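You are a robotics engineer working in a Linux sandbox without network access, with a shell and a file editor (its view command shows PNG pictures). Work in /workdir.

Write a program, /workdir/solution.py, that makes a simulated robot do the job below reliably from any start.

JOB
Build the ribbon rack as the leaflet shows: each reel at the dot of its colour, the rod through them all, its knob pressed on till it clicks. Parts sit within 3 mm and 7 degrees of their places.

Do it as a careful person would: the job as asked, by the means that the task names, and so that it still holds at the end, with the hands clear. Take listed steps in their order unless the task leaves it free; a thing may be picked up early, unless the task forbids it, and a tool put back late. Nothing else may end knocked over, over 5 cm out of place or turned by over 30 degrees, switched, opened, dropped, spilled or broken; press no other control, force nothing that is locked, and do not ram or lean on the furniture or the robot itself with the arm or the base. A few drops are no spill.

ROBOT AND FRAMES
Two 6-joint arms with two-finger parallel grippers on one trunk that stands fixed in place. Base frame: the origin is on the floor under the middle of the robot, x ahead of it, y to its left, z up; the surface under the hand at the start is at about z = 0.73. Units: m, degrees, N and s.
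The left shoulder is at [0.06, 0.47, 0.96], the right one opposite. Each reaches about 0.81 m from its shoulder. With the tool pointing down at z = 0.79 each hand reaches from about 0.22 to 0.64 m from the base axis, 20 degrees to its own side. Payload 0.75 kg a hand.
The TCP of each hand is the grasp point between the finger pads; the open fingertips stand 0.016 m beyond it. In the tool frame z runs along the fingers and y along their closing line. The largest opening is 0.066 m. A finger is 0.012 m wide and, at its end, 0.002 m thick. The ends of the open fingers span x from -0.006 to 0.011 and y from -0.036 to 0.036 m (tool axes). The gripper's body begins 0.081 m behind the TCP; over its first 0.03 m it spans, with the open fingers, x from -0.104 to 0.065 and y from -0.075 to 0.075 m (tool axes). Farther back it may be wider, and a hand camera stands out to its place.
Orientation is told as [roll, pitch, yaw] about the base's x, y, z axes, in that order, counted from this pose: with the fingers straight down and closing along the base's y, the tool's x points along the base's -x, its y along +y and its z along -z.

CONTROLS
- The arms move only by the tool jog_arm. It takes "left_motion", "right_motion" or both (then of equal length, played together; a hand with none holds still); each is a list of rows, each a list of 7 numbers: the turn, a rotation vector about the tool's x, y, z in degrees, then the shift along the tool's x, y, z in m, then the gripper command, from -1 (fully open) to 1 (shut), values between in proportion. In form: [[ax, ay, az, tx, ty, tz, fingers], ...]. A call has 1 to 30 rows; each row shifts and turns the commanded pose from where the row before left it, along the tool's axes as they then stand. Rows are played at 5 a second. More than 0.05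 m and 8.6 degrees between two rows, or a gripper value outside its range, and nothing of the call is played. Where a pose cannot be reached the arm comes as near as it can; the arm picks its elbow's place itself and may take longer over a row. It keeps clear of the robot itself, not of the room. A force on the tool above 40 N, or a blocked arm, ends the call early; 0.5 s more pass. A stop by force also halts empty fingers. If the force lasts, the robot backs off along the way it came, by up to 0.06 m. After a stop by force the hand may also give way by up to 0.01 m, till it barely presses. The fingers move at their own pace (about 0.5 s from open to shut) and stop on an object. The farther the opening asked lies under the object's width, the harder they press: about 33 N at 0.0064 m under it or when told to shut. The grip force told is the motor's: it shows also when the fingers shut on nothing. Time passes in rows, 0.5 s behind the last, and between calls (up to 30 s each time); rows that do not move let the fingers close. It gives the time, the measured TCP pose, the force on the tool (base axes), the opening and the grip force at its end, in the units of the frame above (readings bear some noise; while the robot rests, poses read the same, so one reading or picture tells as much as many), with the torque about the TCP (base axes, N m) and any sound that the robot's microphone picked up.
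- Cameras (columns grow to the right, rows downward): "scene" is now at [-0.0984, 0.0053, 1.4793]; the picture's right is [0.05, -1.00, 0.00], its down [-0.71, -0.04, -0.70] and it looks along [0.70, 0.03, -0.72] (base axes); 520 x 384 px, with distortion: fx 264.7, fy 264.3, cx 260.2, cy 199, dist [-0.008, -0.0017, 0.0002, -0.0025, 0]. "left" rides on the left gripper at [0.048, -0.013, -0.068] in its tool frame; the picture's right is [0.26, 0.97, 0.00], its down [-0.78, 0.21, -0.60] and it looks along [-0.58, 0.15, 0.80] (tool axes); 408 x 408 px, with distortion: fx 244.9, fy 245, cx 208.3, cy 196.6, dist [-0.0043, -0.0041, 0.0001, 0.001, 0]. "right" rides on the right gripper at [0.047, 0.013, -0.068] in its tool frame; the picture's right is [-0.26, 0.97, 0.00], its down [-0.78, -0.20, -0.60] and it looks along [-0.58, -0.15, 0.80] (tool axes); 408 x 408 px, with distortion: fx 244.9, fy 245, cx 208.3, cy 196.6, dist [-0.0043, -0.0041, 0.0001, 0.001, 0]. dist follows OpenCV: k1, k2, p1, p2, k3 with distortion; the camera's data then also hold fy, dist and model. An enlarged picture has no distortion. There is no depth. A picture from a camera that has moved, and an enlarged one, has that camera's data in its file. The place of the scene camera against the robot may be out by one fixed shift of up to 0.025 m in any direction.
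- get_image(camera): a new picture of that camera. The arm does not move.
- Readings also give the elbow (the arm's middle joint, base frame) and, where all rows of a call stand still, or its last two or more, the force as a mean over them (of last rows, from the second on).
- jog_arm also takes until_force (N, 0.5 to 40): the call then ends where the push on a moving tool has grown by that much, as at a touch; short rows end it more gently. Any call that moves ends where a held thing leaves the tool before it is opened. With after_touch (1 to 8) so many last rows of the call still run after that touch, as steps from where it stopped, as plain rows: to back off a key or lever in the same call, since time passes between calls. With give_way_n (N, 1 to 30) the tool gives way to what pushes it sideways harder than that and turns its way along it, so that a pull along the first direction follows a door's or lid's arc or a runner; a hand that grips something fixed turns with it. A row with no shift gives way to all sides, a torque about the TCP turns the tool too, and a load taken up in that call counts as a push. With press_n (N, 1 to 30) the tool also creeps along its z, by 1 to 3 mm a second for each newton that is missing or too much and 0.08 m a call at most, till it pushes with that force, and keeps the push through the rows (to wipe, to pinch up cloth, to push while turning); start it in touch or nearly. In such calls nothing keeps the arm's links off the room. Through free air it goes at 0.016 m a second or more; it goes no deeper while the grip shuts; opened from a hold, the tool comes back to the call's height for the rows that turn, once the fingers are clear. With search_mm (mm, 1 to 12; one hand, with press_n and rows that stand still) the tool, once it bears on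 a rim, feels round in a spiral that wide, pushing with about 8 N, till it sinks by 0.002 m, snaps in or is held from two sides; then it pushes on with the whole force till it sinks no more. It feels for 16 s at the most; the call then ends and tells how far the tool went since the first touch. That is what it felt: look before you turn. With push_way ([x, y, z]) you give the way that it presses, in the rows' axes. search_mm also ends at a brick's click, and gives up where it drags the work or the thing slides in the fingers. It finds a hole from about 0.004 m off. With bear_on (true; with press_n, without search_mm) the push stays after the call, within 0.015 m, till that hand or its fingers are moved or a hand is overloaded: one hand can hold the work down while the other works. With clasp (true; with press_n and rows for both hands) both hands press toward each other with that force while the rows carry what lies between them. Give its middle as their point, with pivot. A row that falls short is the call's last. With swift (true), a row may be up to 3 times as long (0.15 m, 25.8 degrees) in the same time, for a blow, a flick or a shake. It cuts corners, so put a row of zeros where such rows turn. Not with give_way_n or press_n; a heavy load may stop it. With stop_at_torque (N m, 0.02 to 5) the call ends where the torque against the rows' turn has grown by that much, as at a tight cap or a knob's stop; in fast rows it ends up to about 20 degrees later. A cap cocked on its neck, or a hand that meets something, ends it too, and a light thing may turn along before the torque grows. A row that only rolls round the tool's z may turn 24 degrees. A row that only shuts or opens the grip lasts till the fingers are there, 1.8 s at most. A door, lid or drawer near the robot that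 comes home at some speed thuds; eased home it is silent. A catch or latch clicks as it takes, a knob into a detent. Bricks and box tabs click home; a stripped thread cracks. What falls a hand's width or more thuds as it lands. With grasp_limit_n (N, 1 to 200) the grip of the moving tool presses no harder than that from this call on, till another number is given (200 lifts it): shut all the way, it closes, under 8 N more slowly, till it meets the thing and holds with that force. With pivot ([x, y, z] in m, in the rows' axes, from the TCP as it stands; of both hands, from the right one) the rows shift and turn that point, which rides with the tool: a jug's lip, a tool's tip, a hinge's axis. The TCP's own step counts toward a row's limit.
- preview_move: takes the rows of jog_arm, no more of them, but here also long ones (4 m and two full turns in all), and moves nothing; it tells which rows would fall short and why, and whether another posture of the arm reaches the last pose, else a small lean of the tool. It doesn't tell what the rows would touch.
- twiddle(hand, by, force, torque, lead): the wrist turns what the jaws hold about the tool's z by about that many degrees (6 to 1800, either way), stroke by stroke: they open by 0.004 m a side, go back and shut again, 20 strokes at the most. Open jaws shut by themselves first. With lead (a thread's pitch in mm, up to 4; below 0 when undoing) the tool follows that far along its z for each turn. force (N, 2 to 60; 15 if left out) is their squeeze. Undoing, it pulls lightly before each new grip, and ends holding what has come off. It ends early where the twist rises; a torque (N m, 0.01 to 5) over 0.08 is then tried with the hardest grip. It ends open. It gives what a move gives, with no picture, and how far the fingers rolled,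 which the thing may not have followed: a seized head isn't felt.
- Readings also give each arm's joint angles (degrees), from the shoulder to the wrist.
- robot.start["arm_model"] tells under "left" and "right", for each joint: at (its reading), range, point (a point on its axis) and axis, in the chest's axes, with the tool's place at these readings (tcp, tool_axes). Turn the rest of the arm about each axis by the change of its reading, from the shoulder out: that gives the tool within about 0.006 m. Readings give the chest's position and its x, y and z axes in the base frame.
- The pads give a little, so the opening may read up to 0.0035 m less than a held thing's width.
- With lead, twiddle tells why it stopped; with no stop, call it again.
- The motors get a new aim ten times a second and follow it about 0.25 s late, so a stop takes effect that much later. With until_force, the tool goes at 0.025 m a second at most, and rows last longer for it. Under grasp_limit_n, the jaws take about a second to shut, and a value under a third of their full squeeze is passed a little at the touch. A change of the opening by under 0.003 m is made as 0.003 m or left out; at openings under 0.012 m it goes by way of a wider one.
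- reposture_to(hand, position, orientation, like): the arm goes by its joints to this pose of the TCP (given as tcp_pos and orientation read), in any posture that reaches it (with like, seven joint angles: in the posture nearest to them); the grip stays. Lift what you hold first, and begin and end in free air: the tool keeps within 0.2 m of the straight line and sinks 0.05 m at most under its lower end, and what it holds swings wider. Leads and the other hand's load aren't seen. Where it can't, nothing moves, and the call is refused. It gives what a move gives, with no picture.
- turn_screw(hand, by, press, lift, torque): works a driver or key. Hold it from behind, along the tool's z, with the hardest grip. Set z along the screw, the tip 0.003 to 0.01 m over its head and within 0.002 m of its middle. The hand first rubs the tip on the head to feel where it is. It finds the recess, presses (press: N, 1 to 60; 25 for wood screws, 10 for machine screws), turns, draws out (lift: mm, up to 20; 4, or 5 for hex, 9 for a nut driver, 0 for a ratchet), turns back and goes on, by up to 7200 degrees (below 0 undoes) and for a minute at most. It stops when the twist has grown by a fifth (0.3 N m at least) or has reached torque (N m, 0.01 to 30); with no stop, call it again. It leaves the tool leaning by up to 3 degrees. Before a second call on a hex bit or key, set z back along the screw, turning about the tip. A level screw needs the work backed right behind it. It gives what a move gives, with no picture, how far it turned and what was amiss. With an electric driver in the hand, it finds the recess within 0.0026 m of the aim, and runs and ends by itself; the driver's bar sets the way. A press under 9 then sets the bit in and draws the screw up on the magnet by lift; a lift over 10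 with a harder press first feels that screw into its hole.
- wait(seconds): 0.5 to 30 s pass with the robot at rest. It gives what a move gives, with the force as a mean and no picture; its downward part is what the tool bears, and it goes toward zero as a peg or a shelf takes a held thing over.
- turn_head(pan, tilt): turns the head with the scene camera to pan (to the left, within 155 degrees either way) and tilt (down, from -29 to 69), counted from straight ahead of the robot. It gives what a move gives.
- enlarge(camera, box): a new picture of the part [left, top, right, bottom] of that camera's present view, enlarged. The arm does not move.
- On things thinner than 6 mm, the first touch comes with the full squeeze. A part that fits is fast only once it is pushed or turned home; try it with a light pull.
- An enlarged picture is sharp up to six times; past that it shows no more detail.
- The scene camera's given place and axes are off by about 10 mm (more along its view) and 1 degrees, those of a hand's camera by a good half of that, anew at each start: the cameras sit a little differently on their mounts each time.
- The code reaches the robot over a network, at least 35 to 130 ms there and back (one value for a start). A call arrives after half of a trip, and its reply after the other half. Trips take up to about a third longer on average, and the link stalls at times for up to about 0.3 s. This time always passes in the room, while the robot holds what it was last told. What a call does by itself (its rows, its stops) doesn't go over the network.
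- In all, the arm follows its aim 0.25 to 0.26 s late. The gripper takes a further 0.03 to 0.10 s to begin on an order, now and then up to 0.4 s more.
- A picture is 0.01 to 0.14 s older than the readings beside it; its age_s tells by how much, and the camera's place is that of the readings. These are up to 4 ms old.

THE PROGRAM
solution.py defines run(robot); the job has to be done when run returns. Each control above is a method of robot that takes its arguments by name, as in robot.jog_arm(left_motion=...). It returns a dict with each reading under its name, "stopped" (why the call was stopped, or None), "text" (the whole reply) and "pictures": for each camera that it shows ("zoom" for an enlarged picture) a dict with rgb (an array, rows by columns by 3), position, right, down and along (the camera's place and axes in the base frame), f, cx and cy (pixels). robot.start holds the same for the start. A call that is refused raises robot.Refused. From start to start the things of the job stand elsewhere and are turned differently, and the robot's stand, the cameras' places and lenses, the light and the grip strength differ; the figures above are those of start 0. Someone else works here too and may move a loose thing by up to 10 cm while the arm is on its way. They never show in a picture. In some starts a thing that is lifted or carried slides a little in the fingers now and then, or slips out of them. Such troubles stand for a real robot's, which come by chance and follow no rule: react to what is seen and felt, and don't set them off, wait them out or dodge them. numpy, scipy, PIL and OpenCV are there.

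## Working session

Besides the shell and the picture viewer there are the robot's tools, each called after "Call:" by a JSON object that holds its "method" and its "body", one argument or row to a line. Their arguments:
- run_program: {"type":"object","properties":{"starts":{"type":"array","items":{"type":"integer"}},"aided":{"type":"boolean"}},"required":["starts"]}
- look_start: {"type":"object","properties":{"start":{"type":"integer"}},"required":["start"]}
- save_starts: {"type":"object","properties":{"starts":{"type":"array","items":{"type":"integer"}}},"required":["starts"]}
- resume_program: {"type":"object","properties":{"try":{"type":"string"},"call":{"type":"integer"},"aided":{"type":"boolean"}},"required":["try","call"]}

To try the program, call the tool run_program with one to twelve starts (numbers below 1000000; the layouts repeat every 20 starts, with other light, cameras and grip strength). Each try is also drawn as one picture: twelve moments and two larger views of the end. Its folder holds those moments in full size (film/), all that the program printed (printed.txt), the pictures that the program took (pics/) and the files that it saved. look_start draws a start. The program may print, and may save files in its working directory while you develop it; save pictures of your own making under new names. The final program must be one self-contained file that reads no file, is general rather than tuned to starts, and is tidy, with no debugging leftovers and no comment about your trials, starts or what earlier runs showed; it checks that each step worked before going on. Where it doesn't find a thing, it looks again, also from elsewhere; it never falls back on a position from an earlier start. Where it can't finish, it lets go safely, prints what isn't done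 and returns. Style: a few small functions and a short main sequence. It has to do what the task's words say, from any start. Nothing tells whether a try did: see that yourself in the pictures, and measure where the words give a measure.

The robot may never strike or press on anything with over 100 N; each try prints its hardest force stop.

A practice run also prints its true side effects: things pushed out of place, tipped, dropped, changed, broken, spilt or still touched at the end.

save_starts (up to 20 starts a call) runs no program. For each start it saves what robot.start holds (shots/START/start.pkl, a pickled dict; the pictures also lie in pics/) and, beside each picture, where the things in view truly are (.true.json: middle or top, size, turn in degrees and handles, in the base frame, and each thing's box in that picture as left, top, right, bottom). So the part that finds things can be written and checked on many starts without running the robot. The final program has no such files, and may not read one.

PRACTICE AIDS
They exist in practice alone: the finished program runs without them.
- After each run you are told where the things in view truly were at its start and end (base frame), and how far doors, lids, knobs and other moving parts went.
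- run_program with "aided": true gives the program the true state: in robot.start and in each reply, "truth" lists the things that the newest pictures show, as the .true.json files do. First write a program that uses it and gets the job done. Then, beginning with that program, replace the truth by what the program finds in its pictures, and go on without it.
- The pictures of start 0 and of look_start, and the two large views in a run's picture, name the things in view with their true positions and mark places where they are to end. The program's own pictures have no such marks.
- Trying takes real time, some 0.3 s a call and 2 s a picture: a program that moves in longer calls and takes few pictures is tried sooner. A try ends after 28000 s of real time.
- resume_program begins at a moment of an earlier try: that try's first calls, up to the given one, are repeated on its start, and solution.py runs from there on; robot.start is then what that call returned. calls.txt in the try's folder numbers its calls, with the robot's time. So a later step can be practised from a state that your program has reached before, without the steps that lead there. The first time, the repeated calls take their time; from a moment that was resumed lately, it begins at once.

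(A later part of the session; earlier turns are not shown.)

```bash
cd /workdir && cat src/a_head.py src/b_shapes.py src/c_kit.py
```

```text
"""Builds the ribbon rack: ends, dividers, reels, rod, knob and rails, in the leaflet's order.

The arms' own readings are too coarse for the fits, so every grasp and placement is steered by
eye: 3-D models of the mat, the parts and the fingers are fitted to the edges in the pictures.
Lengths are in millimetres and angles in degrees, except where the robot's controls are called.
"""
from collections import Counter, namedtuple
from contextlib import contextmanager, suppress
from functools import cache
from itertools import product

import cv2
import numpy as np
from scipy.ndimage import binary_erosion
from scipy.optimize import linear_sum_assignment
from scipy.spatial import ConvexHull
from scipy.spatial.transform import Rotation

X, Y, Z = np.eye(3)
RANDOM = np.random.default_rng(0)


class Stuck(Exception):
    """A step could not be done."""


class Missing(Exception):
    """A thing is not where it was thought to be."""

    def __init__(self, thing):
        super().__init__(thing.name)
        self.thing = thing


# ---------------------------------------------------------------- poses

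def pose(at=(0, 0, 0), turn=(0, 0, 0)):
    """A 4 x 4 pose from a position and a rotation vector."""
    T = np.eye(4)
    T[:3, :3] = cv2.Rodrigues(np.radians(np.array(turn, float)))[0]
    T[:3, 3] = at
    return T


def turned(axis, angle):
    return pose(turn=np.asarray(axis) * angle)


def raised(T, height):
    return pose(height * Z) @ T


def backed(T, way):
    return T @ pose(-way * Z)


def inverse(T):
    out = np.eye(4)
    out[:3, :3] = T[:3, :3].T
    out[:3, 3] = -T[:3, :3].T @ T[:3, 3]
    return out


def carry(T, points):
    return np.asarray(points, float) @ T[:3, :3].T + T[:3, 3]


def twist(T):
    """Position and rotation vector of a pose, as six numbers."""
    return np.r_[T[:3, 3], Rotation.from_matrix(T[:3, :3]).as_rotvec(degrees=True)]


def poses_from(steps):
    """Poses from rows of six numbers: position and rotation vector."""
    poses = np.tile(np.eye(4), (len(steps), 1, 1))
    poses[:, :3, :3] = Rotation.from_rotvec(steps[:, 3:], degrees=True).as_matrix()
    poses[:, :3, 3] = steps[:, :3]
    return poses


def variations(*ranges):
    """Poses for all combinations of six ranges, each given as (half its width, its step) or 0."""
    axes = [np.arange(-r[0], r[0] + 1e-6, r[1]) if r else [0.0] for r in ranges]
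    return poses_from(np.stack(np.meshgrid(*axes), -1).reshape(-1, 6))


def between(A, B, share):
    step = twist(inverse(A) @ B) * share
    return A @ pose(step[:3], step[3:])


def apart(A, B):
    """The distance and the angle between two poses."""
    step = twist(inverse(A) @ B)
    return np.linalg.norm(step[:3]), np.linalg.norm(step[3:])


def unit(v):
    return v / np.maximum(np.linalg.norm(v, axis=-1, keepdims=True), 1e-9)


# ---------------------------------------------------------------- shapes

PAINTS = {
    'unknown': (128, 128, 128), 'hole': (128, 128, 128), 'dot': (128, 128, 128), 'mat': (72, 88, 122),
    'wood': (225, 178, 120), 'brown': (135, 82, 55), 'black': (42, 38, 38), 'slot': (85, 60, 35),
    'white': (220, 210, 200), 'steel': (205, 200, 200), 'red': (205, 52, 48), 'pink': (235, 145, 185),
    'yellow': (230, 180, 50), 'green': (55, 140, 80), 'blue': (45, 85, 175), 'purple': (125, 68, 165),
}
PAINT_NAMES = list(PAINTS)
PAINT_LOGS = np.log(np.array(list(PAINTS.values())) + 25)
UNKNOWN, HOLE, DOT, MAT, WOOD, BROWN, BLACK = range(7)


class Solid:
    """A convex piece of one colour, with points along its edges."""

    def __init__(self, corners, paint, spacing=1.5):
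        corners = np.array(corners, float)
        hull = ConvexHull(corners)
        self.paint = PAINT_NAMES.index(paint)
        self.corners = corners[hull.vertices]
        self.planes = hull.equations[np.unique(hull.equations.round(4) + 0.0, axis=0, return_index=True)[1]]
        self.middle = (corners.min(0) + corners.max(0)) / 2
        self.radius = np.linalg.norm(corners - self.middle, axis=1).max()
        edges = []
        for i, face in enumerate(hull.simplices):
            for k, j in enumerate(hull.neighbors[i]):
                first, second = hull.equations[i, :3], hull.equations[j, :3]
                if j < i or first @ second > 0.9999:
                    continue
                a, b = corners[np.delete(face, k)]
                length = np.linalg.norm(b - a)
                if length > 0.5:
                    n = int(np.ceil(length / spacing))
                    points = a + np.outer((np.arange(n) + 0.5) / n, b - a)
                    edges.append(np.c_[points, np.tile(np.r_[(b - a) / length, first, second], (n, 1))])
        self.edges = np.vstack(edges)
        self.cloud = np.vstack([self.corners, self.edges[:, :3]])
        self.cloud = self.cloud[np.unique(np.floor(self.cloud / 4), axis=0, return_index=True)[1]]

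    def hit(self, eye, rays):
        """Distances along the rays to the solid, and the faces that they meet."""
        slope = rays @ self.planes[:, :3].T
        with np.errstate(divide='ignore', invalid='ignore'):
            t = -(self.planes[:, :3] @ eye + self.planes[:, 3]) / slope
        entries = np.where(slope < 0, t, -np.inf)
        face = entries.argmax(1)
        near = entries[np.arange(len(rays)), face]
        far = np.where(slope >= 0, t, np.inf).min(1)
        return np.where((near < far) & (near > 0), near, np.inf), face


def box(xs, ys, zs, paint, spacing=1.5):
    return Solid([(x, y, z) for x in xs for y in ys for z in zs], paint, spacing)


def prism(outline, ys, paint):
    """An outline in x and z, drawn out along y."""
    return Solid([(x, y, z) for x, z in outline for y in ys], paint)


def lathe(profile, paint, axis='y', at=(0, 0, 0), sides=32):
    """A round piece from (place along the axis, radius) pairs."""
    a = (np.arange(sides) + 0.5) * 2 * np.pi / sides
    grow = 2 / (1 + np.cos(np.pi / sides))
    points = np.vstack([np.c_[r * grow * np.cos(a), np.full(sides, s), r * grow * np.sin(a)] for s, r in profile])
    return Solid((points if axis == 'y' else points[:, [0, 2, 1]]) + at, paint)


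class Body:
    """A rigid thing that rides on its parent."""

    def __init__(self, name, solids=(), parent=None, local=None):
        self.name, self.parent = name, parent
        self.local = np.eye(4) if local is None else local
        self.solids = list(solids)
        drawn = [s.edges for s in self.solids if s.paint != UNKNOWN]
        self.edges = np.vstack(drawn) if drawn else np.zeros((0, 12))
        self.middles = np.array([s.middle for s in self.solids]).reshape(-1, 3)
        self.radii = np.array([s.radius for s in self.solids])

    @property
    def world(self):
        return self.local if self.parent is None else self.parent.world @ self.local

    def within(self, other):
        return inverse(other.world) @ self.world

    def ride_on(self, parent):
        self.local, self.parent = self.within(parent), parent

    def rides_on(self, other):
        return self is other or (self.parent is not None and self.parent.rides_on(other))


def cast(bodies, frame, rays):
    """Distance, paint, face normal and id of the solids that rays from a frame's origin meet."""
    rays = unit(rays)
    depth, normal = np.full(len(rays), np.inf), np.zeros((len(rays), 3))
    paint, owner = np.full(len(rays), UNKNOWN), np.zeros(len(rays), np.int64)
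    for body in bodies:
        T = inverse(body.world) @ frame
        eye, local = T[:3, 3], rays @ T[:3, :3].T
        offsets = body.middles - eye
        grazing = (offsets ** 2).sum(1) - body.radii ** 2
        near = offsets @ local.T > np.where(grazing > 0, np.sqrt(np.abs(grazing)), -np.inf)[:, None]
        for solid, mask in zip(body.solids, near):
            which = np.flatnonzero(mask)
            if len(which):
                t, face = solid.hit(eye, local[which])
                closer = t < depth[which]
                which = which[closer]
                depth[which], paint[which], owner[which] = t[closer], solid.paint, id(solid)
                normal[which] = solid.planes[face[closer], :3] @ T[:3, :3]
    return depth, paint, normal, owner


class Bulk:
    """Bodies frozen in one frame, to measure how near they come to others."""

    def __init__(self, bodies, frame=np.eye(4)):
        placed = [(inverse(frame) @ body.world, solid) for body in bodies for solid in body.solids]
        self.planes = [solid.planes @ inverse(T) for T, solid in placed]
        self.middles = np.array([carry(T, solid.middle) for T, solid in placed])
        self.radii = np.array([solid.radius for _, solid in placed])
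        self.corners = np.vstack([carry(T, solid.corners[::len(solid.corners) // 24 + 1]) for T, solid in placed])
        self.cloud = np.vstack([carry(T, solid.cloud) for T, solid in placed])

    def distance(self, points, most):
        squares = (points ** 2).sum(1) - 2 * self.middles @ points.T + (self.middles ** 2).sum(1)[:, None]
        near = squares < (self.radii[:, None] + most) ** 2
        for k in np.flatnonzero(near.any(1)):
            most = min(most, (points[near[k]] @ self.planes[k][:, :3].T + self.planes[k][:, 3]).max(1).min())
        return most

    def gap(self, T, other, most=12):
        """The distance to the other bulk when this one's frame is at T, up to `most`."""
        return self.distance(carry(inverse(T), other.cloud), other.distance(carry(T, self.corners), most))


# ---------------------------------------------------------------- the kit

MAT_HEIGHT = 739.0
SLOT_PITCH, SLOT_FLOOR, BASE_TOP, AXLE = 34.0, 20.0, 32.0, 60.0
ROD_TIP, ROD_NECK, ROD_BUTT = 122.0, -104.0, -122.0
REEL_STANDS = [(x, y) for x in (-40.5, 84.5) for y in (230.3, 305.3, 380.3)]
COLOURS = [PAINT_NAMES.index(name) for name in ('red', 'pink', 'yellow', 'blue', 'purple', 'green')]


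def plate_shape(paint):
    outline = [(-22, 0), (22, 0), (22, 48), (16, 54), (-16, 54), (-22, 48)]
    return [prism(outline, (-3, 3), paint), lathe([(-3.05, 4.9), (3.05, 4.9)], 'hole', at=(0, 0, 40), sides=20)]


def end_shape():
    pins = [lathe([(24, 2.5), (33, 2.5), (36, 1.2)], 'steel', 'z', (x, 0, 0), 12) for x in (-50, 50)]
    return plate_shape('brown') + [box((-58, 58), (-3, 3), (12.6, 24), 'brown')] + pins


def reel_shape():
    flanges = [lathe([(y * 12, 28), (y * 10.4, 28)], 'white') for y in (-1, 1)]
    rings = [lathe([(-12 - out, r), (12 + out, r)], paint)
             for out, r, paint in ((0.04, 21.9, 'dot'), (0.08, 14, 'white'), (0.12, 8, 'hole'))]
    return flanges + [lathe([(-10.4, 26.7), (10.4, 26.7)], 'dot')] + rings


def rod_shape():
    return [lathe([(ROD_NECK, 3.7), (ROD_TIP - 6, 3.7), (ROD_TIP, 1.4)], 'steel', sides=16),
            lathe([(ROD_BUTT, 8.5), (ROD_BUTT + 3, 11), (ROD_NECK - 2, 11), (ROD_NECK, 9)], 'brown', sides=24)]


def knob_shape():
    return [lathe([(-11, 10), (-10, 11), (8, 11), (11, 8)], 'red', sides=24),
            lathe([(-11.05, 3.7), (0, 3.7)], 'black', sides=16)]


def rail_shape():
    holes = [lathe([(-4.05, 3.5), (4.05, 3.5)], 'hole', 'z', (0, y, 0), 16) for y in (-102, 102)]
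    return [box((-6, 6), (-114, 114), (-4, 4), 'brown')] + holes


def base_shape():
    solids = [box((-62, 62), (-125, 125), (2, BASE_TOP), 'wood')]
    solids += [box((-22.3, 22.3), slot_y(k) + np.array([-3.3, 3.3]), (31.9, 32.05), 'slot') for k in range(7)]
    for y in slot_y(np.arange(6) + 0.5):
        solids.append(lathe([(31.9, 6.5), (32.05, 6.5)], 'dot', 'z', (-34, y, 0), 20))
        solids += [prism([(s * 9.5, 32), (s * 24, 32), (s * 24, 39.3), (s * 20.8, 39.3)], (y - 11, y + 11), 'wood')
                   for s in (-1, 1)]
    return solids


def slot_y(k):
    return (k - 3) * SLOT_PITCH


def mat_body():
    """The mat with its grid; the origin is in the middle of its top."""
    layers = ((-0.8, 0), 'mat'), ((-9, -0.8), 'wood')
    mat = Body('mat', [box((-164.7, 164.7), (-439.7, 439.7), zs, paint, 3) for zs, paint in layers],
               local=pose((400, 0, MAT_HEIGHT)))
    grid = [(x, y, 0, *Y, *Z, *Z) for x in range(-150, 151, 50) for y in range(-424, 425, 3)]
    grid += [(x, y, 0, *X, *Z, *Z) for y in range(-425, 426, 50) for x in range(-149, 150, 3)]
    mat.edges = np.vstack([mat.edges, grid])
    return mat


def holders_shape():
    solids = [box((63.2, 127.2), (-411.8, -179.8), (0, 10), 'wood'), box((-101.8, -37.8), (-359.9, -229.9), (0, 10), 'wood')]
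    solids += [box((-62, -38), (y - 7, y + 7), (0, 18), 'unknown') for y in (-76, 70)]
    solids += [box((x - 11, x + 11), (y - 6, y + 6), (0, 12), 'unknown') for x in (-97.7, -141.9) for y in (-60, 60)]
    solids += [box((x - 22, x + 22), (y - 12, y + 12), (0, 7), 'unknown') for x, y in REEL_STANDS]
    return solids + [box((-138, -110), (201, 221), (0, 5), 'unknown')]


FINGERS_DOWN = np.diag([-1.0, 1.0, -1.0, 1.0])
Grip = namedtuple('Grip', 'pose across opening cost')


def post(at, heading, tilt):
    """A hand's pose with the fingers tilted from straight down toward the heading."""
    return pose(at) @ turned(Z, heading) @ turned(Y, -tilt) @ FINGERS_DOWN


def grip(point, depth, heading, tilt, widths, cost, roll=np.eye(4)):
    """The fingertips `depth` beyond a point of a part; at heading 0 they close along the part's y."""
    return Grip(pose(point) @ roll @ post((0, 0, 0), heading, tilt) @ pose((-2.8, 0, depth - 16)), *widths, cost)


# For each kind of part: the grips to fit it with, and further ones to pick it up however it has fallen.
PLATE_GRIPS = [grip((0, 0, 30), 0, 0, t, (6, 20), ((t - 35) / 25) ** 2) for t in (0, 10, 20, 28, 35, 42, 50, 57)]
PLATE_SPARE = [grip((0, 0, 32), 0, 0, t, (6, 20), 1) for t in (-70, -45, -20, 70)]
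PLATE_SPARE += [grip((0, 0, 27), 0, 0, t, (6, 20), 2) for t in (-135, -100, 100, 135, 180)]
PLATE_SPARE += [grip((0, 0, z), 1.6 - 4.4 * np.cos(np.radians(t)), 90, s * t, (44, 56), 1) for z in (41, 33)
                for s in (-1, 1) for t in (38, 45, 52, 60, 68, 78, 90)]
REEL_GRIPS = [grip((0, 0, 0), 8, 90, t, (54, 66), ((t - 10) / 40) ** 2) for t in range(-40, 41, 8)]
REEL_SPARE = [grip((0, 0, 0), 4, 90, s * t, (54, 66), 1) for s in (-1, 1) for t in (48, 56, 64, 72, 80, 90)]
REEL_SPARE += [grip((0, 0, 20), 6, 0, 0, (24, 36), 1)]
ROD_GRIPS = [grip((0, -115, 0), 7, 90, t, (22, 32), ((t - 25) / 20) ** 2) for t in (5, 12, 18, 25, 32, 40)]
ROD_SPARE = [grip((0, y, 0), 2, 90, t, (7, 18), 1) for y in (-85, -30, 30) for t in (-25, 0, 25)]
BACKING_GRIPS = [grip((0, -116, 0), 5, 90, t, (22, 32), ((t - 60) / 20) ** 2) for t in (30, 40, 50, 60)]
KNOB_GRIPS = [grip((0, 1, 0), 3, -90, t, (22, 32), ((t - 45) / 20) ** 2) for t in (15, 25, 35, 40, 45, 55, 65)]
KNOB_SPARE = [grip((0, 0, 0), 3, -90, t, (22, 32), 1) for t in (-90, -70, -55, -45, -30, -15, 0, 78, 90)]
RAIL_GRIPS = [grip((0, y, 0), 3 - t / 20, 90, t, (12, 18), (y / 90) ** 2 + (t / 40) ** 2 + lean / 5, turned(Y, lean))
              for y in (0, -40, -78, -105) for t in (0, 15, 25, 35, 42) for lean in (0, 8)]
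RAIL_SPARE = [grip((0, y, 0), 3, 90, t, (8, 18), 1, turned(Y, 90)) for y in (0, -40, -78) for t in (-20, 0, 20)]


class Part(Body):
    """A piece of the kit, with the ways to hold it and the turns that leave it looking the same."""

    def __init__(self, name, solids, mat, at, grips=(), spare=(), spins=1, reversible=True):
        super().__init__(name, solids, mat, pose(at))
        self.grips, self.spare, self.secured = grips, spare, True
        self.corners = np.vstack([solid.corners for solid in solids])
        self.middle, self.size = (self.corners.min(0) + self.corners.max(0)) / 2, np.ptp(self.corners, axis=0).max()
        self.turns = np.array([turned(Y, 360 * k / spins) @ turned(Z, 180 * n)
                               for k in range(spins) for n in range(1 + reversible)])

    def miss(self, place):
        """How far the part is from a place, as shift and turn, taken in the nearest of its like poses."""
        misses = self.within(place) @ self.turns
        return twist(misses[np.trace(misses, axis1=1, axis2=2).argmax()])

    def sits(self, place, shift=4.0, turn=7.0):
        miss = np.abs(self.miss(place))
        return miss[:3].max() < shift and miss[3:].max() < turn

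    def skin(self):
        """Points spread over the part's surface, each with its normal and its paint."""
        alone, rows = [Body(self.name, self.solids)], []
        for turn in Rotation.random(120, RANDOM).as_rotvec(degrees=True):
            frame = pose(self.middle, turn) @ pose(-3000 * Z)
            rays = unit(np.c_[RANDOM.uniform(-0.6, 0.6, (1500, 2)) * self.size, np.full(1500, 3000)])
            depth, paint, normal, _ = cast(alone, frame, rays)
            hit = paint > DOT
            rows.append(np.c_[carry(frame, rays[hit] * depth[hit, None]), normal[hit] @ frame[:3, :3].T, paint[hit]])
        return RANDOM.permutation(np.vstack(rows))[:4000].astype(np.float32)


class Kit:
    """Every thing of the job, first where the mat's holders would have it."""

    def __init__(self):
        self.mat = mat = mat_body()
        leaflet = prism([(200, -9), (330, -9), (330, 260), (290, 260)], (-290, 290), 'unknown')
        self.table = Body('table', [box((-185, 200), (-470, 460), (-40, -9), 'wood', 500), leaflet], mat)
        self.holders = Body('holders', holders_shape(), mat)
        self.base = Part('base', base_shape(), mat, (70, 0, 0), reversible=False)
        self.ends = [Part('end', end_shape(), mat, (-69.8, y, 0), PLATE_GRIPS, PLATE_SPARE) for y in (-249.9, -339.9)]
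        self.dividers = [Part('divider', plate_shape('white'), mat, (95.2, -199.8 - 48 * k, 0), PLATE_GRIPS, PLATE_SPARE)
                         for k in range(5)]
        self.reels = [Part('reel', reel_shape(), mat, (x, y, 28), REEL_GRIPS, REEL_SPARE, 48) for x, y in REEL_STANDS]
        self.rod = Part('rod', rod_shape(), mat, (-50.4, -0.5, 16), ROD_GRIPS, ROD_SPARE, 36, False)
        self.knob = Part('knob', knob_shape(), mat, (-124, 211.4, 11), KNOB_GRIPS, KNOB_SPARE, 36, False)
        self.knob.secured = False
        self.rails = [Part('rail', rail_shape(), mat, (x, 0, 11), RAIL_GRIPS, RAIL_SPARE, 2) for x in (-97.7, -141.9)]
        self.parts = self.ends + self.dividers + self.reels + [self.rod, self.knob] + self.rails
        self.things = [mat, self.holders, self.base] + self.parts

    def on_base(self, x, y, z):
        return Body('place', (), self.base, pose((x, y, z)))


def finger_shape(side):
    """One finger, with its tip's inner face at y = 0."""
    corners = [(x, y, 16) for x in (-2.1, 7.8) for y in (-0.1, 1.7)]
    corners += [(19, 5.8, -45.6), (19.9, 29.5, -46.1), (-23.3, 5.8, -42.6), (-23.3, 29.5, -42.6)]
    return [Solid(np.array(corners) * (1, side, 1), 'black', 1.0),
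            lathe([(side * 7, 13), (side * 34, 13)], 'unknown', at=(17, 0, -49), sides=10),
            box((-25, 22), (side * 7, side * 40), (-81, -42), 'unknown')]


def palm_shape():
    """The gripper's body, its bracket, the camera and the wrist, in the tool's frame."""
    return [box((-30, 35), (-75, 75), (-150, -81), 'unknown'), box((-106, -30), (-26, 26), (-150, -81), 'unknown'),
            box((35, 66), (-30, 30), (-105, -60), 'unknown'), box((-35, 35), (-35, 35), (-235, -150), 'unknown')]
```

```bash
cd /workdir && cat src/d_vision.py src/e_arm.py
```

```text
# ---------------------------------------------------------------- fitting the shapes to pictures

class View:
    """One picture, freed of distortion, and the camera body that took it."""

    def __init__(self, picture, camera):
        self.camera = camera
        self.f, self.centre = picture['f'], np.array([picture['cx'], picture['cy']])
        rgb = np.ascontiguousarray(picture['rgb'])
        if 'dist' in picture:
            lens = np.array([[self.f, 0, self.centre[0]], [0, picture['fy'], self.centre[1]], [0, 0, 1]])
            ideal = lens.copy()
            ideal[1, 1] = self.f
            maps = cv2.initUndistortRectifyMap(lens, np.array(picture['dist'], float), None, ideal,
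                                               rgb.shape[1::-1], cv2.CV_32FC1)
            rgb = cv2.remap(rgb, *maps, cv2.INTER_CUBIC, borderMode=cv2.BORDER_REPLICATE)
        self.rgb = rgb.astype(np.float32)
        self.size = np.array(rgb.shape[1::-1])

    def project(self, points):
        """Pixels of points given in the camera's frame."""
        return self.f * points[..., :2] / np.maximum(points[..., 2:], 1e-3) + self.centre

    def inside(self, pixels, margin=2):
        return ((pixels > margin) & (pixels < self.size - 1 - margin)).all(-1)

    def colours(self, pixels):
        flat = pixels.reshape(len(pixels), -1, 2).astype(np.float32)
        found = cv2.remap(self.rgb, flat[..., 0], flat[..., 1], cv2.INTER_LINEAR, borderMode=cv2.BORDER_REPLICATE)
        return found.reshape(pixels.shape[:-1] + (3,))

    def cast(self, bodies, pixels):
        return cast(bodies, self.camera.world, np.c_[(pixels - self.centre) / self.f, np.ones(len(pixels))])


class Camera(Body):
    """One of the robot's cameras; `carrier` is the pose that the readings give for what it rides on."""

    def __init__(self, robot, name, parent=None, carrier=np.eye(4)):
        picture = robot.get_image(camera=name)['pictures'][name]
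        axes = Rotation.from_matrix(np.c_[picture['right'], picture['down'], picture['along']])
        given = pose(np.array(picture['position']) * 1000, axes.as_rotvec(degrees=True))
        super().__init__(name, (), parent, inverse(carrier) @ given)
        self.robot, self.given, self.first = robot, self.local, View(picture, self)

    def view(self):
        return View(self.robot.get_image(camera=self.name)['pictures'][self.name], self)

    def close_view(self, point, width):
        """An enlarged picture of about this width round a point of the world."""
        point = carry(inverse(self.world), point)
        size = int(np.clip(width * self.first.f / np.linalg.norm(point), 70, 380))
        left, top = (int(c) for c in np.clip(self.first.project(point) - size / 2, 0, self.first.size - size))
        reply = self.robot.enlarge(camera=self.name, box=[left, top, left + size, top + size])
        return View(reply['pictures']['zoom'], self)


class Marks:
    """The points on the model's edges that a view should show, and where the picture has them."""

    def __init__(self, view, bodies, wanted, gap=4):
        self.view, self.bodies = view, bodies
        rows = np.vstack([self.candidates(n, body, gap) for n, body in enumerate(bodies) if body in wanted])
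        owner, point, pixel, across, distance, line = (rows[:, 0].astype(int), rows[:, 1:4], rows[:, 4:6],
                                                      rows[:, 6:8], rows[:, 8], rows[:, 9] > 0)
        probes = pixel + across * np.array([0, -0.5, 0.5, -2.2, 2.2])[:, None, None]
        depth, paint, normal, _ = (a.reshape((5, len(rows)) + a.shape[1:])
                                   for a in view.cast(bodies, probes.reshape(-1, 2)))
        seen = (depth[:3].max(0) > distance - 0.6) & (depth[0] > distance - 0.6)
        steady = (paint[1] == paint[3]) & (paint[2] == paint[4]) & (paint[1:3] != UNKNOWN).all(0)
        crease = (paint[1] == paint[2]) & ((normal[1] * normal[2]).sum(1) < 0.8)
        shows = np.where(line, (paint == MAT).all(0), (paint[1] != paint[2]) | crease)
        keep = seen & steady & shows
        self.owner, self.point, self.across, self.line = owner[keep], point[keep], across[keep], line[keep]
        self.sides = paint[1:3, keep]
        self.plain = ~self.line & (crease[keep] | np.isin(self.sides, (HOLE, DOT)).any(0))

    def candidates(self, number, body, gap):
        T = body.within(self.view.camera)
        sight = inverse(T)[:3, 3] - body.edges[:, :3]
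        first, second = body.edges[:, 6:9], body.edges[:, 9:12]
        faces = (first * sight).sum(1) > 0, (second * sight).sum(1) > 0
        bend = (first * second).sum(1)
        edges = body.edges[(faces[0] != faces[1]) | (faces[0] & faces[1] & ((bend < 0.8) | (bend > 0.9999)))]
        at = carry(T, edges[:, :3])
        pixel = self.view.project(at)
        along = self.view.project(at + edges[:, 3:6] @ T[:3, :3].T * 0.1) - pixel
        across = unit(along[:, ::-1] * (1, -1))
        long_enough = np.linalg.norm(along, axis=1) * at[:, 2] / self.view.f > 0.025
        rows = np.c_[np.full(len(at), number), edges[:, :3], pixel, across, np.linalg.norm(at, axis=1),
                     (edges[:, 6:9] * edges[:, 9:12]).sum(1) > 0.9999]
        rows = rows[self.view.inside(pixel, 4) & (at[:, 2] > 15) & long_enough]
        cell = np.floor(rows[:, 4:6] / (gap * (1 + rows[:, 9:10]))) @ (1, 4096)
        return rows[np.unique(cell * 64 + np.floor(np.abs(rows[:, 6]) * 3), return_index=True)[1]]

    def in_camera(self):
        frames = np.array([body.within(self.view.camera) for body in self.bodies])[self.owner]
        return np.einsum('nij,nj->ni', frames[:, :3, :3], self.point) + frames[:, :3, 3]

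    def way(self):
        """The change of colour expected across each edge; brightness counts little, since shade alters it."""
        expected = PAINT_LOGS[self.sides[1]] - PAINT_LOGS[self.sides[0]]
        return unit(expected - 0.75 * expected.mean(1, keepdims=True))

    def search(self, reach):
        """Looks up to `reach` pixels to both sides of each point for an edge of the expected colours."""
        pixel = self.view.project(self.in_camera())
        steps = np.arange(-2 * reach - 6, 2 * reach + 7) / 2
        line = pixel[:, None] + steps[:, None] * self.across[:, None]
        along = self.across[:, None, ::-1] * (1, -1)
        rgb = sum(self.view.colours(line + k * along) for k in (-1.2, 0, 1.2)) / 3
        log = np.log(rgb + 25)
        before, after = (log[:, 1:-11] + log[:, 3:-9]) / 2, (log[:, 9:-3] + log[:, 11:-1]) / 2
        way, change = self.way(), after - before
        score = np.einsum('nsc,nc->ns', change, way)
        score -= 0.5 * np.linalg.norm(hue(change) - hue(way)[:, None] * score[..., None], axis=2)
        slope = np.abs(np.einsum('nsc,nc->ns', rgb[:, 7:-5] - rgb[:, 5:-7], unit(
            change[np.arange(len(score)), score.argmax(1)])))
        plain_slope = np.linalg.norm(rgb[:, 7:-5] - rgb[:, 5:-7], axis=2)
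        browner = np.where(self.sides[1] == BROWN, 1, -1)[:, None] * (change @ (0.5, -1, 0.5))
        alike = np.isin(self.sides, (WOOD, BROWN)).all(0) & ~self.plain
        score = np.where(alike[:, None], 1.5 * browner + 0.25 * np.abs(change.mean(2)), score)
        ridge = (log[:, 6:-6] - np.maximum(before, after)).mean(2) * 6
        score = np.where(self.plain[:, None], np.linalg.norm(log[:, 8:-4] - log[:, 4:-8], axis=2) * 0.6, score)
        score = np.where(self.line[:, None], ridge, score)
        slope = np.where(self.plain[:, None], plain_slope, slope)
        slope = np.where(self.line[:, None], (2 * log[:, 6:-6] - before - after).mean(2), slope)
        steps = steps[6:-6]
        rows = np.arange(len(score))
        best = (score * (1 - 0.3 * (steps / reach) ** 2)).argmax(1)
        strength = score[rows, best]
        close = np.abs(np.arange(len(steps)) - best[:, None]) <= 3
        peak = np.where(close, slope, -np.inf).argmax(1)
        inner = np.clip(peak, 1, len(steps) - 2)
        a, b, c = (slope[rows, inner + k] for k in (-1, 0, 1))
        shift = steps[inner] + 0.5 * np.clip((a - c) / np.minimum(2 * (a - 2 * b + c), -1e-6), -1, 1)
        self.found = pixel + shift[:, None] * self.across
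        self.weight = np.clip((strength - 0.06) / 0.15, 0, 1) * (peak == inner)
        self.weight *= np.where(self.plain, 0.4 * (reach <= 4), 1) * self.view.inside(self.found)

    def misses(self):
        return ((self.view.project(self.in_camera()) - self.found) * self.across).sum(1)

    def slopes(self, free):
        """How each miss changes as each free body shifts and turns in its own frame."""
        at = self.in_camera()
        pull = np.c_[self.across, -(self.across * at[:, :2]).sum(1) / at[:, 2]] * self.view.f / at[:, 2:]
        blocks = []
        for body in free:
            T = body.within(self.view.camera)
            sign = np.array([b.rides_on(body) for b in self.bodies])[self.owner] * 1.0
            sign -= self.view.camera.rides_on(body)
            blocks.append(sign[:, None] * np.c_[pull @ T[:3, :3],
                                                np.radians(np.cross(at - T[:3, 3], pull) @ T[:3, :3])])
        return np.hstack(blocks)


def sweep(view, bodies, wanted, body, locals_, width):
    """Puts the body at the one of these local poses where the picture's contrasts fit best; returns the score."""
    marks = Marks(view, bodies, wanted, max(5, width))
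    use = ~marks.plain & ~marks.line
    if use.sum() < 8:
        return 0.0
    use = np.flatnonzero(use)[::use.sum() // 400 + 1]
    at, across, way = marks.in_camera()[use], marks.across[use], marks.way()[use]
    T = body.parent.within(view.camera) if body.parent else inverse(view.camera.world)
    moves = T @ locals_ @ inverse(T @ body.local)
    if view.camera.rides_on(body):
        moves = np.linalg.inv(moves)
    log = cv2.GaussianBlur(np.log(view.rgb + 25), (0, 0), width * 0.6)
    scores = []
    for chunk in np.array_split(moves, len(moves) // 500 + 1):
        pixel = view.project(at @ chunk[:, :3, :3].transpose(0, 2, 1) + chunk[:, None, :3, 3])
        after, before = (cv2.remap(log, (pixel + s * width * across).astype(np.float32), None, cv2.INTER_LINEAR)
                         for s in (1, -1))
        scores.append((np.tanh(((after - before) * way).sum(2) / 0.35) * view.inside(pixel, width)).mean(1))
    scores = np.concatenate(scores)
    body.local = np.array(locals_[scores.argmax()])
    return scores.max()


def hue(log):
    return log - log.mean(-1, keepdims=True)


class Fit:
    """Moves the free bodies, each within its given spread, till the model's edges lie on the pictures'."""

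    def __init__(self, views, bodies, free, wanted=None, reaches=(12, 7, 4, 3)):
        self.free = list(free)
        start = [body.local.copy() for body in free]
        firmness = 1 / np.maximum(np.concatenate(list(free.values())), 1e-3) ** 2
        for reach in reaches:
            self.marks = [Marks(view, bodies, wanted or bodies, 6 if reach > 4 else 4) for view in views]
            self.marks = [m for m in self.marks if len(m.owner)]
            for m in self.marks:
                m.search(reach)
            for scale in np.array([0.6, 0.35, 0.2, 0.15]) * reach:
                matrix = np.diag(firmness)
                vector = firmness * np.concatenate([twist(inverse(s) @ b.local) for s, b in zip(start, free)])
                for m in self.marks:
                    miss, slopes = m.misses(), m.slopes(self.free)
                    weight = m.weight / (1 + (miss / scale) ** 2) ** 2 / max(1, scale) ** 2
                    matrix += slopes.T @ (slopes * weight[:, None])
                    vector += slopes.T @ (miss * weight)
                for body, step in zip(free, -np.linalg.solve(matrix, vector).reshape(-1, 6)):
                    body.local = body.local @ pose(step[:3], step[3:])
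        self.covariance = np.linalg.inv(matrix)

    def agreement(self, *bodies):
        """The share of these bodies' edge points that the pictures bear out, and their number."""
        good = total = 0
        for m in self.marks:
            mine = np.isin(m.owner, [n for n, b in enumerate(m.bodies) if b in bodies or not bodies]) & ~m.plain
            good += (mine & (m.weight > 0.3) & (np.abs(m.misses()) < 1.2)).sum()
            total += mine.sum()
        return good / max(total, 1), total

    def denies(self, body):
        """Whether the pictures should show the body, and don't."""
        share, total = self.agreement(body)
        return share * total < 0.4 * total - 5


class Sighting:
    """A picture's colours set against those that the model expects, kept as they were when it was taken."""

    def __init__(self, view, bodies):
        self.view, self.back = view, inverse(view.camera.world)
        log = np.log(cv2.GaussianBlur(view.rgb, (0, 0), 0.7)[::2, ::2] + 25)
        pixels = 2.0 * np.argwhere(np.ones(log.shape[:2]))[:, ::-1]
        depth, paint, _, solid = view.cast(bodies, pixels)
        self.depth, self.paint, self.solid = (a.reshape(log.shape[:2]) for a in (depth, paint, solid))
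        off = log[:, :, None] - PAINT_LOGS
        tints = [np.median(off[self.paint == p, p], 0) for p in (MAT, WOOD) if (self.paint == p).sum() > 200]
        off -= np.mean(tints or [0], 0)
        self.unlike = np.linalg.norm(off - 0.7 * off.mean(-1, keepdims=True), axis=-1)
        usual = np.take_along_axis(self.unlike, self.paint[..., None], 2)
        usual = np.minimum(np.minimum(usual, self.unlike[..., [BLACK]]), 0.45)
        self.evidence = np.clip((usual - self.unlike) / 0.15, -1, 1) * (self.paint > DOT)[..., None]

    def support(self, skin, poses):
        """How well the picture bears out a part, given by points of its skin, at each of these poses."""
        T = (self.back @ poses).astype(np.float32)
        turns = T[:, :3, :3].transpose(0, 2, 1)
        at = skin[:, :3] @ turns + T[:, None, :3, 3]
        distance = np.linalg.norm(at, axis=2)
        facing = np.maximum(0, -(skin[:, 3:6] @ turns * at).sum(2) / distance)
        pixel = self.view.project(at)
        column, row = np.moveaxis(np.clip(pixel / 2 + 0.5, 0, self.view.size // 2 - 1).astype(int), 2, 0)
        shows = self.view.inside(pixel) & (distance < self.depth[row, column] + 3)
        return (facing * shows * self.evidence[row, column, skin[:, 6].astype(int)]).mean(1) * 4

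    def hints(self, skin, turns):
        """Poses with these turns that put some point of the skin on a likely pixel, resting on what is behind it."""
        likely = np.maximum(self.evidence[..., np.unique(skin[:, 6]).astype(int)].max(2), 0) * (self.depth < 1500)
        likely = (cv2.blur(likely, (3, 3)) ** 3 * likely).ravel() + 1e-9
        row, column = np.divmod(RANDOM.choice(len(likely), len(turns), p=likely / likely.sum()), self.depth.shape[1])
        eye = inverse(self.back)[:3, 3]
        rays = unit(np.c_[(2 * np.c_[column, row] - self.view.centre) / self.view.f, np.ones(len(row))]) @ self.back[:3, :3]
        points = skin[:200, :3] @ turns[:, :3, :3].transpose(0, 2, 1)
        chosen = points[np.arange(len(turns)), RANDOM.integers(200, size=len(turns))]
        height = chosen[:, 2] - points[..., 2].min(1)
        reach = np.minimum(self.depth[row, column], 1500) - height / np.maximum(-rays[:, 2], 0.2)
        poses = turns.copy()
        poses[:, :3, 3] = eye + rays * reach[:, None] - chosen
        return poses


# ---------------------------------------------------------------- the arms

UPPER_ARM, FOREARM, WRIST = np.array([60.0, 0, 300]), 300.0, 200.0
EASY_SPAN, FULL_OPENING = 585.0, 66.0
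JOINT_LOW, JOINT_HIGH = np.array([-170, -98, 28, -168, 16, -168]), np.array([170, 66, 168, 168, 120, 168])
DEAD_BAND = np.array([0.28, 0.7, 0.4, 0.1, 0.1, 0.15])
STIFFNESS = np.array([1.42, 8.0, 6.5, 0.8, 1.6, 0.8])


def links(side, q):
    """The frames of the six joints and of the tool; side is 1 for the left arm and -1 for the right."""
    frames = [pose((60, 470 * side, 960), (0, 0, -side * q[0]))]
    for at, axis, angle in (((0, 0, 0), Y, q[1]), (UPPER_ARM, Y, q[2]), (FOREARM * Z, -side * Z, q[3]),
                            ((0, 0, 0), Y, q[4]), ((0, 0, 0), -side * Z, q[5]), (WRIST * Z, Z, 0)):
        frames.append(frames[-1] @ pose(at, axis * angle))
    return frames


def joints_for(side, T):
    """Joint angles for one or many tool poses, and the distance from the shoulder to the wrist."""
    wrist = T[..., :3, 3] - WRIST * T[..., :3, 2] - (60, 470 * side, 960)
    upper, span = np.linalg.norm(UPPER_ARM), np.linalg.norm(wrist, axis=-1)
    bend = np.arccos(np.clip((span ** 2 - upper ** 2 - FOREARM ** 2) / (2 * upper * FOREARM), -1, 1))
    lean = np.arctan2(np.hypot(wrist[..., 0], wrist[..., 1]), wrist[..., 2])
    lean -= np.arctan2(FOREARM * np.sin(bend), upper + FOREARM * np.cos(bend))
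    offset, swing = np.arctan2(UPPER_ARM[0], UPPER_ARM[2]), np.arctan2(wrist[..., 1], wrist[..., 0])
    R = Rotation.from_euler('yz', np.stack([lean + bend, swing], -1).reshape(-1, 2)).inv().as_matrix()
    R = R.reshape(T.shape[:-2] + (3, 3)) @ T[..., :3, :3]
    roll, spin = np.arctan2(R[..., 1, 2], R[..., 0, 2]), np.arctan2(R[..., 2, 1], -R[..., 2, 0])
    pitch = np.arccos(np.clip(R[..., 2, 2], -1, 1))
    return np.degrees(np.stack([-side * swing, lean - offset, bend + offset, -side * roll, pitch, -side * spin], -1)), span


def jacobian(side, q):
    """Shift and turn of the tool, in its own frame, for a degree of each joint."""
    frames = links(side, q)
    back = inverse(frames[-1])
    columns = []
    for frame, axis in zip(frames, (-side * Z, Y, Y, -side * Z, Y, -side * Z)):
        local = back @ frame
        way = local[:3, :3] @ axis
        columns.append(np.r_[np.radians(np.cross(local[:3, 3], way)), way])
    return np.array(columns).T


def read_pose(reply, name):
    T = np.eye(4)
    T[:3, :3] = Rotation.from_euler('xyz', reply[name + '_orientation'], degrees=True).as_matrix()
    T[:3, 3] = np.array(reply[name + '_tcp_pos']) * 1000
    return T @ FINGERS_DOWN


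def went_wrong(reply):
    return bool(reply['stopped']) or 'out of reach' in reply['text']


def jog(aims):
    """Plays rows of joint angles on one arm or both, and notices when a hand loses what it holds."""
    first = next(iter(aims))
    reply = first.robot.jog_arm(**{arm.name + '_motion': arm.rows(rows) for arm, rows in aims.items()})
    for arm in first, first.mate:
        arm.take_reading(reply)
        if arm in aims:
            arm.aim = arm.q.copy() if went_wrong(reply) else np.array(aims[arm][-1])
    for arm in first, first.mate:
        if arm.held and (arm.opening < 2.5 or f'{arm.name} hand): the held thing left' in str(reply['stopped'])):
            lost, arm.held = arm.held, None
            raise Missing(lost)
    return reply


class Arm:
    """One arm. `hand` is where the hand truly is, from the readings and what the pictures have taught."""

    def __init__(self, robot, name, side, reading):
        self.robot, self.name, self.side = robot, name, side
        self.hand = Body('hand', palm_shape())
        self.fingers = [Body('finger', finger_shape(s), self.hand) for s in (-1, 1)]
        self.bodies = [self.hand] + self.fingers
        self.grasp, self.held, self.way, self.mate = Body('grasp', (), self.hand), None, None, None
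        self.camera = Camera(robot, name, self.hand, read_pose(reading, name))
        self.limbs = [Body('limb', [box((-35, reach), (-35, 35), (-30, 330), 'unknown', 30)]) for reach in (95, 40)]
        self.errors = np.zeros(10)
        self.doubt = np.diag([1, 1, 1, 2, 2, 3, 20, 20, 3, 1.5]) ** 2
        self.rest, self.seen_at = np.zeros(6), np.eye(4)
        self.width = FULL_OPENING
        self.take_reading(reading)
        self.aim = self.q.copy()

    @property
    def stand(self):
        return pose(self.errors[6:9], self.errors[9] * Z)

    def joints(self, T):
        """The readings at which the hand would truly be at T."""
        return joints_for(self.side, inverse(self.stand) @ T)[0] - self.errors[:6]

    def tool(self, q):
        return self.stand @ links(self.side, q + self.errors[:6])[-1]

    def strain(self, T):
        """A cost for one or many hand poses that grows toward the joints' limits."""
        q = self.joints(T)
        room = np.minimum(q - JOINT_LOW, JOINT_HIGH - q)
        return np.where(room.min(-1) > 0, (3 * np.exp(-room / (10, 10, 14, 10, 12, 10))).sum(-1), np.inf)

    def within_reach(self, T):
        """The pose, drawn toward the shoulder if the arm would be nearly stretched there, and within the joints' limits."""
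        wrist = backed(T, WRIST)[:3, 3] - carry(self.stand, (60, 470 * self.side, 960))
        T = pose(unit(wrist) * min(0, EASY_SPAN - np.linalg.norm(wrist))) @ T
        return self.tool(np.clip(self.joints(T), JOINT_LOW, JOINT_HIGH))

    def take_reading(self, reply):
        self.q = joints_for(self.side, read_pose(reply, self.name))[0]
        self.opening = reply[self.name + '_opening'] * 1000
        for finger, s in zip(self.fingers, (-1, 1)):
            finger.local = pose(s * self.opening / 2 * Y)
        self.reckon()

    def reckon(self):
        T = self.tool(self.q)
        distance, angle = apart(self.seen_at, T)
        rest = self.rest * np.exp(-(distance / 80) ** 2 - (angle / 25) ** 2)
        self.hand.local = T @ pose(rest[:3], rest[3:])
        for limb, frame in zip(self.limbs, links(self.side, self.q + self.errors[:6])[1:3]):
            limb.local = self.stand @ frame

    def error_terms(self):
        T = self.hand.local
        back = T[:3, :3].T
        stand = np.block([[back, (back @ np.radians(np.cross(Z, T[:3, 3])))[:, None]], [np.zeros((3, 3)), back[:, 2:]]])
        return np.c_[jacobian(self.side, self.q), stand]

    def spread(self):
        terms = self.error_terms()
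        return np.sqrt(np.diag(terms @ self.doubt @ terms.T)) + (1.5, 1.5, 1.5, 0.5, 0.5, 0.5)

    def learn(self, covariance):
        """Takes the hand's pose, just fitted to a picture, into the model of the readings' errors."""
        terms = self.error_terms()
        noise = 4 * covariance + np.diag([1, 1, 1, 0.08, 0.08, 0.08])
        gain = self.doubt @ terms.T @ np.linalg.inv(terms @ self.doubt @ terms.T + noise)
        self.errors += gain @ twist(inverse(self.tool(self.q)) @ self.hand.local)
        self.doubt -= gain @ terms @ self.doubt
        self.seen_at = self.tool(self.q)
        self.rest = twist(inverse(self.seen_at) @ self.hand.local)

    def rows(self, aims):
        poses = [links(self.side, q)[-1] for q in [self.aim, *aims]]
        steps = [twist(inverse(a) @ b) for a, b in zip(poses, poses[1:])]
        return [[*map(float, np.r_[s[3:], s[:3] / 1000]), 1 - 2 * float(self.width) / FULL_OPENING] for s in steps]

    def in_steps(self, aims):
        """The aims with more between them where a step is longer than a row may be."""
        out = [self.aim]
        for q in aims:
            before = out[-1]
            n = int(max(np.array(apart(links(self.side, before)[-1], links(self.side, q)[-1])) / (42, 7.5))) + 1
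            out += [before + (q - before) * k / n for k in range(1, n + 1)]
        return out[1:]

    def play(self, aims):
        """Commands these joint angles, one row each; returns the reply."""
        aims = self.in_steps(aims)
        for first in range(0, len(aims), 30):
            part = aims[first:first + 30]
            reply = jog({self: part})
            if went_wrong(reply):
                break
        return reply

    def lead(self, path):
        """The path with each joint commanded ahead by its dead band."""
        aims, lead = [], self.aim - self.q
        for before, q in zip([self.q, *path], path):
            lead = np.clip(np.clip(lead, -DEAD_BAND, DEAD_BAND) + 6 * (q - before), -DEAD_BAND, DEAD_BAND)
            aims.append(q + lead)
        return np.array(aims)

    def follow(self, path):
        """Moves through these joint angles in free air, and learns from where the joints come to rest."""
        start, aims = self.q, self.lead(path)
        reply = self.play(aims)
        if not went_wrong(reply):
            self.aim = self.aim - np.clip(path[-1] - self.q, -0.5, 0.5) * (np.abs(self.q - start) > 0.15) * 0.6
            self.aim = self.q + np.clip(self.aim - self.q, -3, 3)
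        return reply

    def bend(self, force, point):
        """How far the joints must be commanded on to push with this force at this point."""
        back = inverse(self.hand.local)
        push, lever = back[:3, :3] @ force, carry(back, point)
        J = jacobian(self.side, self.q)
        return (np.degrees(push @ J[:3]) + np.cross(lever, push) @ J[3:]) / 1000 / STIFFNESS

    def press(self, stations, point):
        """Goes through (pose, force, rows) stations, pushing at `point` with each station's force."""
        path, bends, here, bend = [], [], self.hand.local, np.zeros(6)
        for T, force, n in stations:
            after = self.bend(force, point)
            path += [between(here, T, k / n) for k in range(1, n + 1)]
            bends += [bend + (after - bend) * k / n for k in range(1, n + 1)]
            here, bend = T, after
        return self.play(self.lead(self.joints(np.array(path)) + self.q - self.joints(self.hand.local)) + bends)

    def settle(self, T, near=0.8, tries=6):
        """Steps to T till the readings agree with it; returns the distance left."""
        for _ in range(tries):
            if max(apart(self.hand.local, T)) < near:
                break
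            self.glide(T, 6)
        return apart(self.hand.local, T)[0]

    def line(self, T, step):
        """Joint angles along the straight way to T, about `step` apart."""
        here = self.hand.local
        distance, angle = apart(here, T)
        n = int(max(distance / step, angle / min(5, step / 2))) + 2
        return self.joints(np.array([between(here, T, k / n) for k in range(1, n + 1)])) + self.q - self.joints(here)

    def glide(self, T, step=10):
        return self.follow(self.line(T, step))

    def arc(self, start, end):
        """Joint angles along the joints' own way between two postures, easing in and out."""
        distance, angle = apart(self.tool(start), self.tool(end))
        n = int(max(distance / 22, angle / 5, np.abs(end - start).max() / 6)) + 2
        return start + np.outer(0.5 - 0.5 * np.cos(np.arange(1, n + 1) * np.pi / n), end - start)

    def set_fingers(self, width):
        self.width = width
        return self.play([self.aim] * 2)
```

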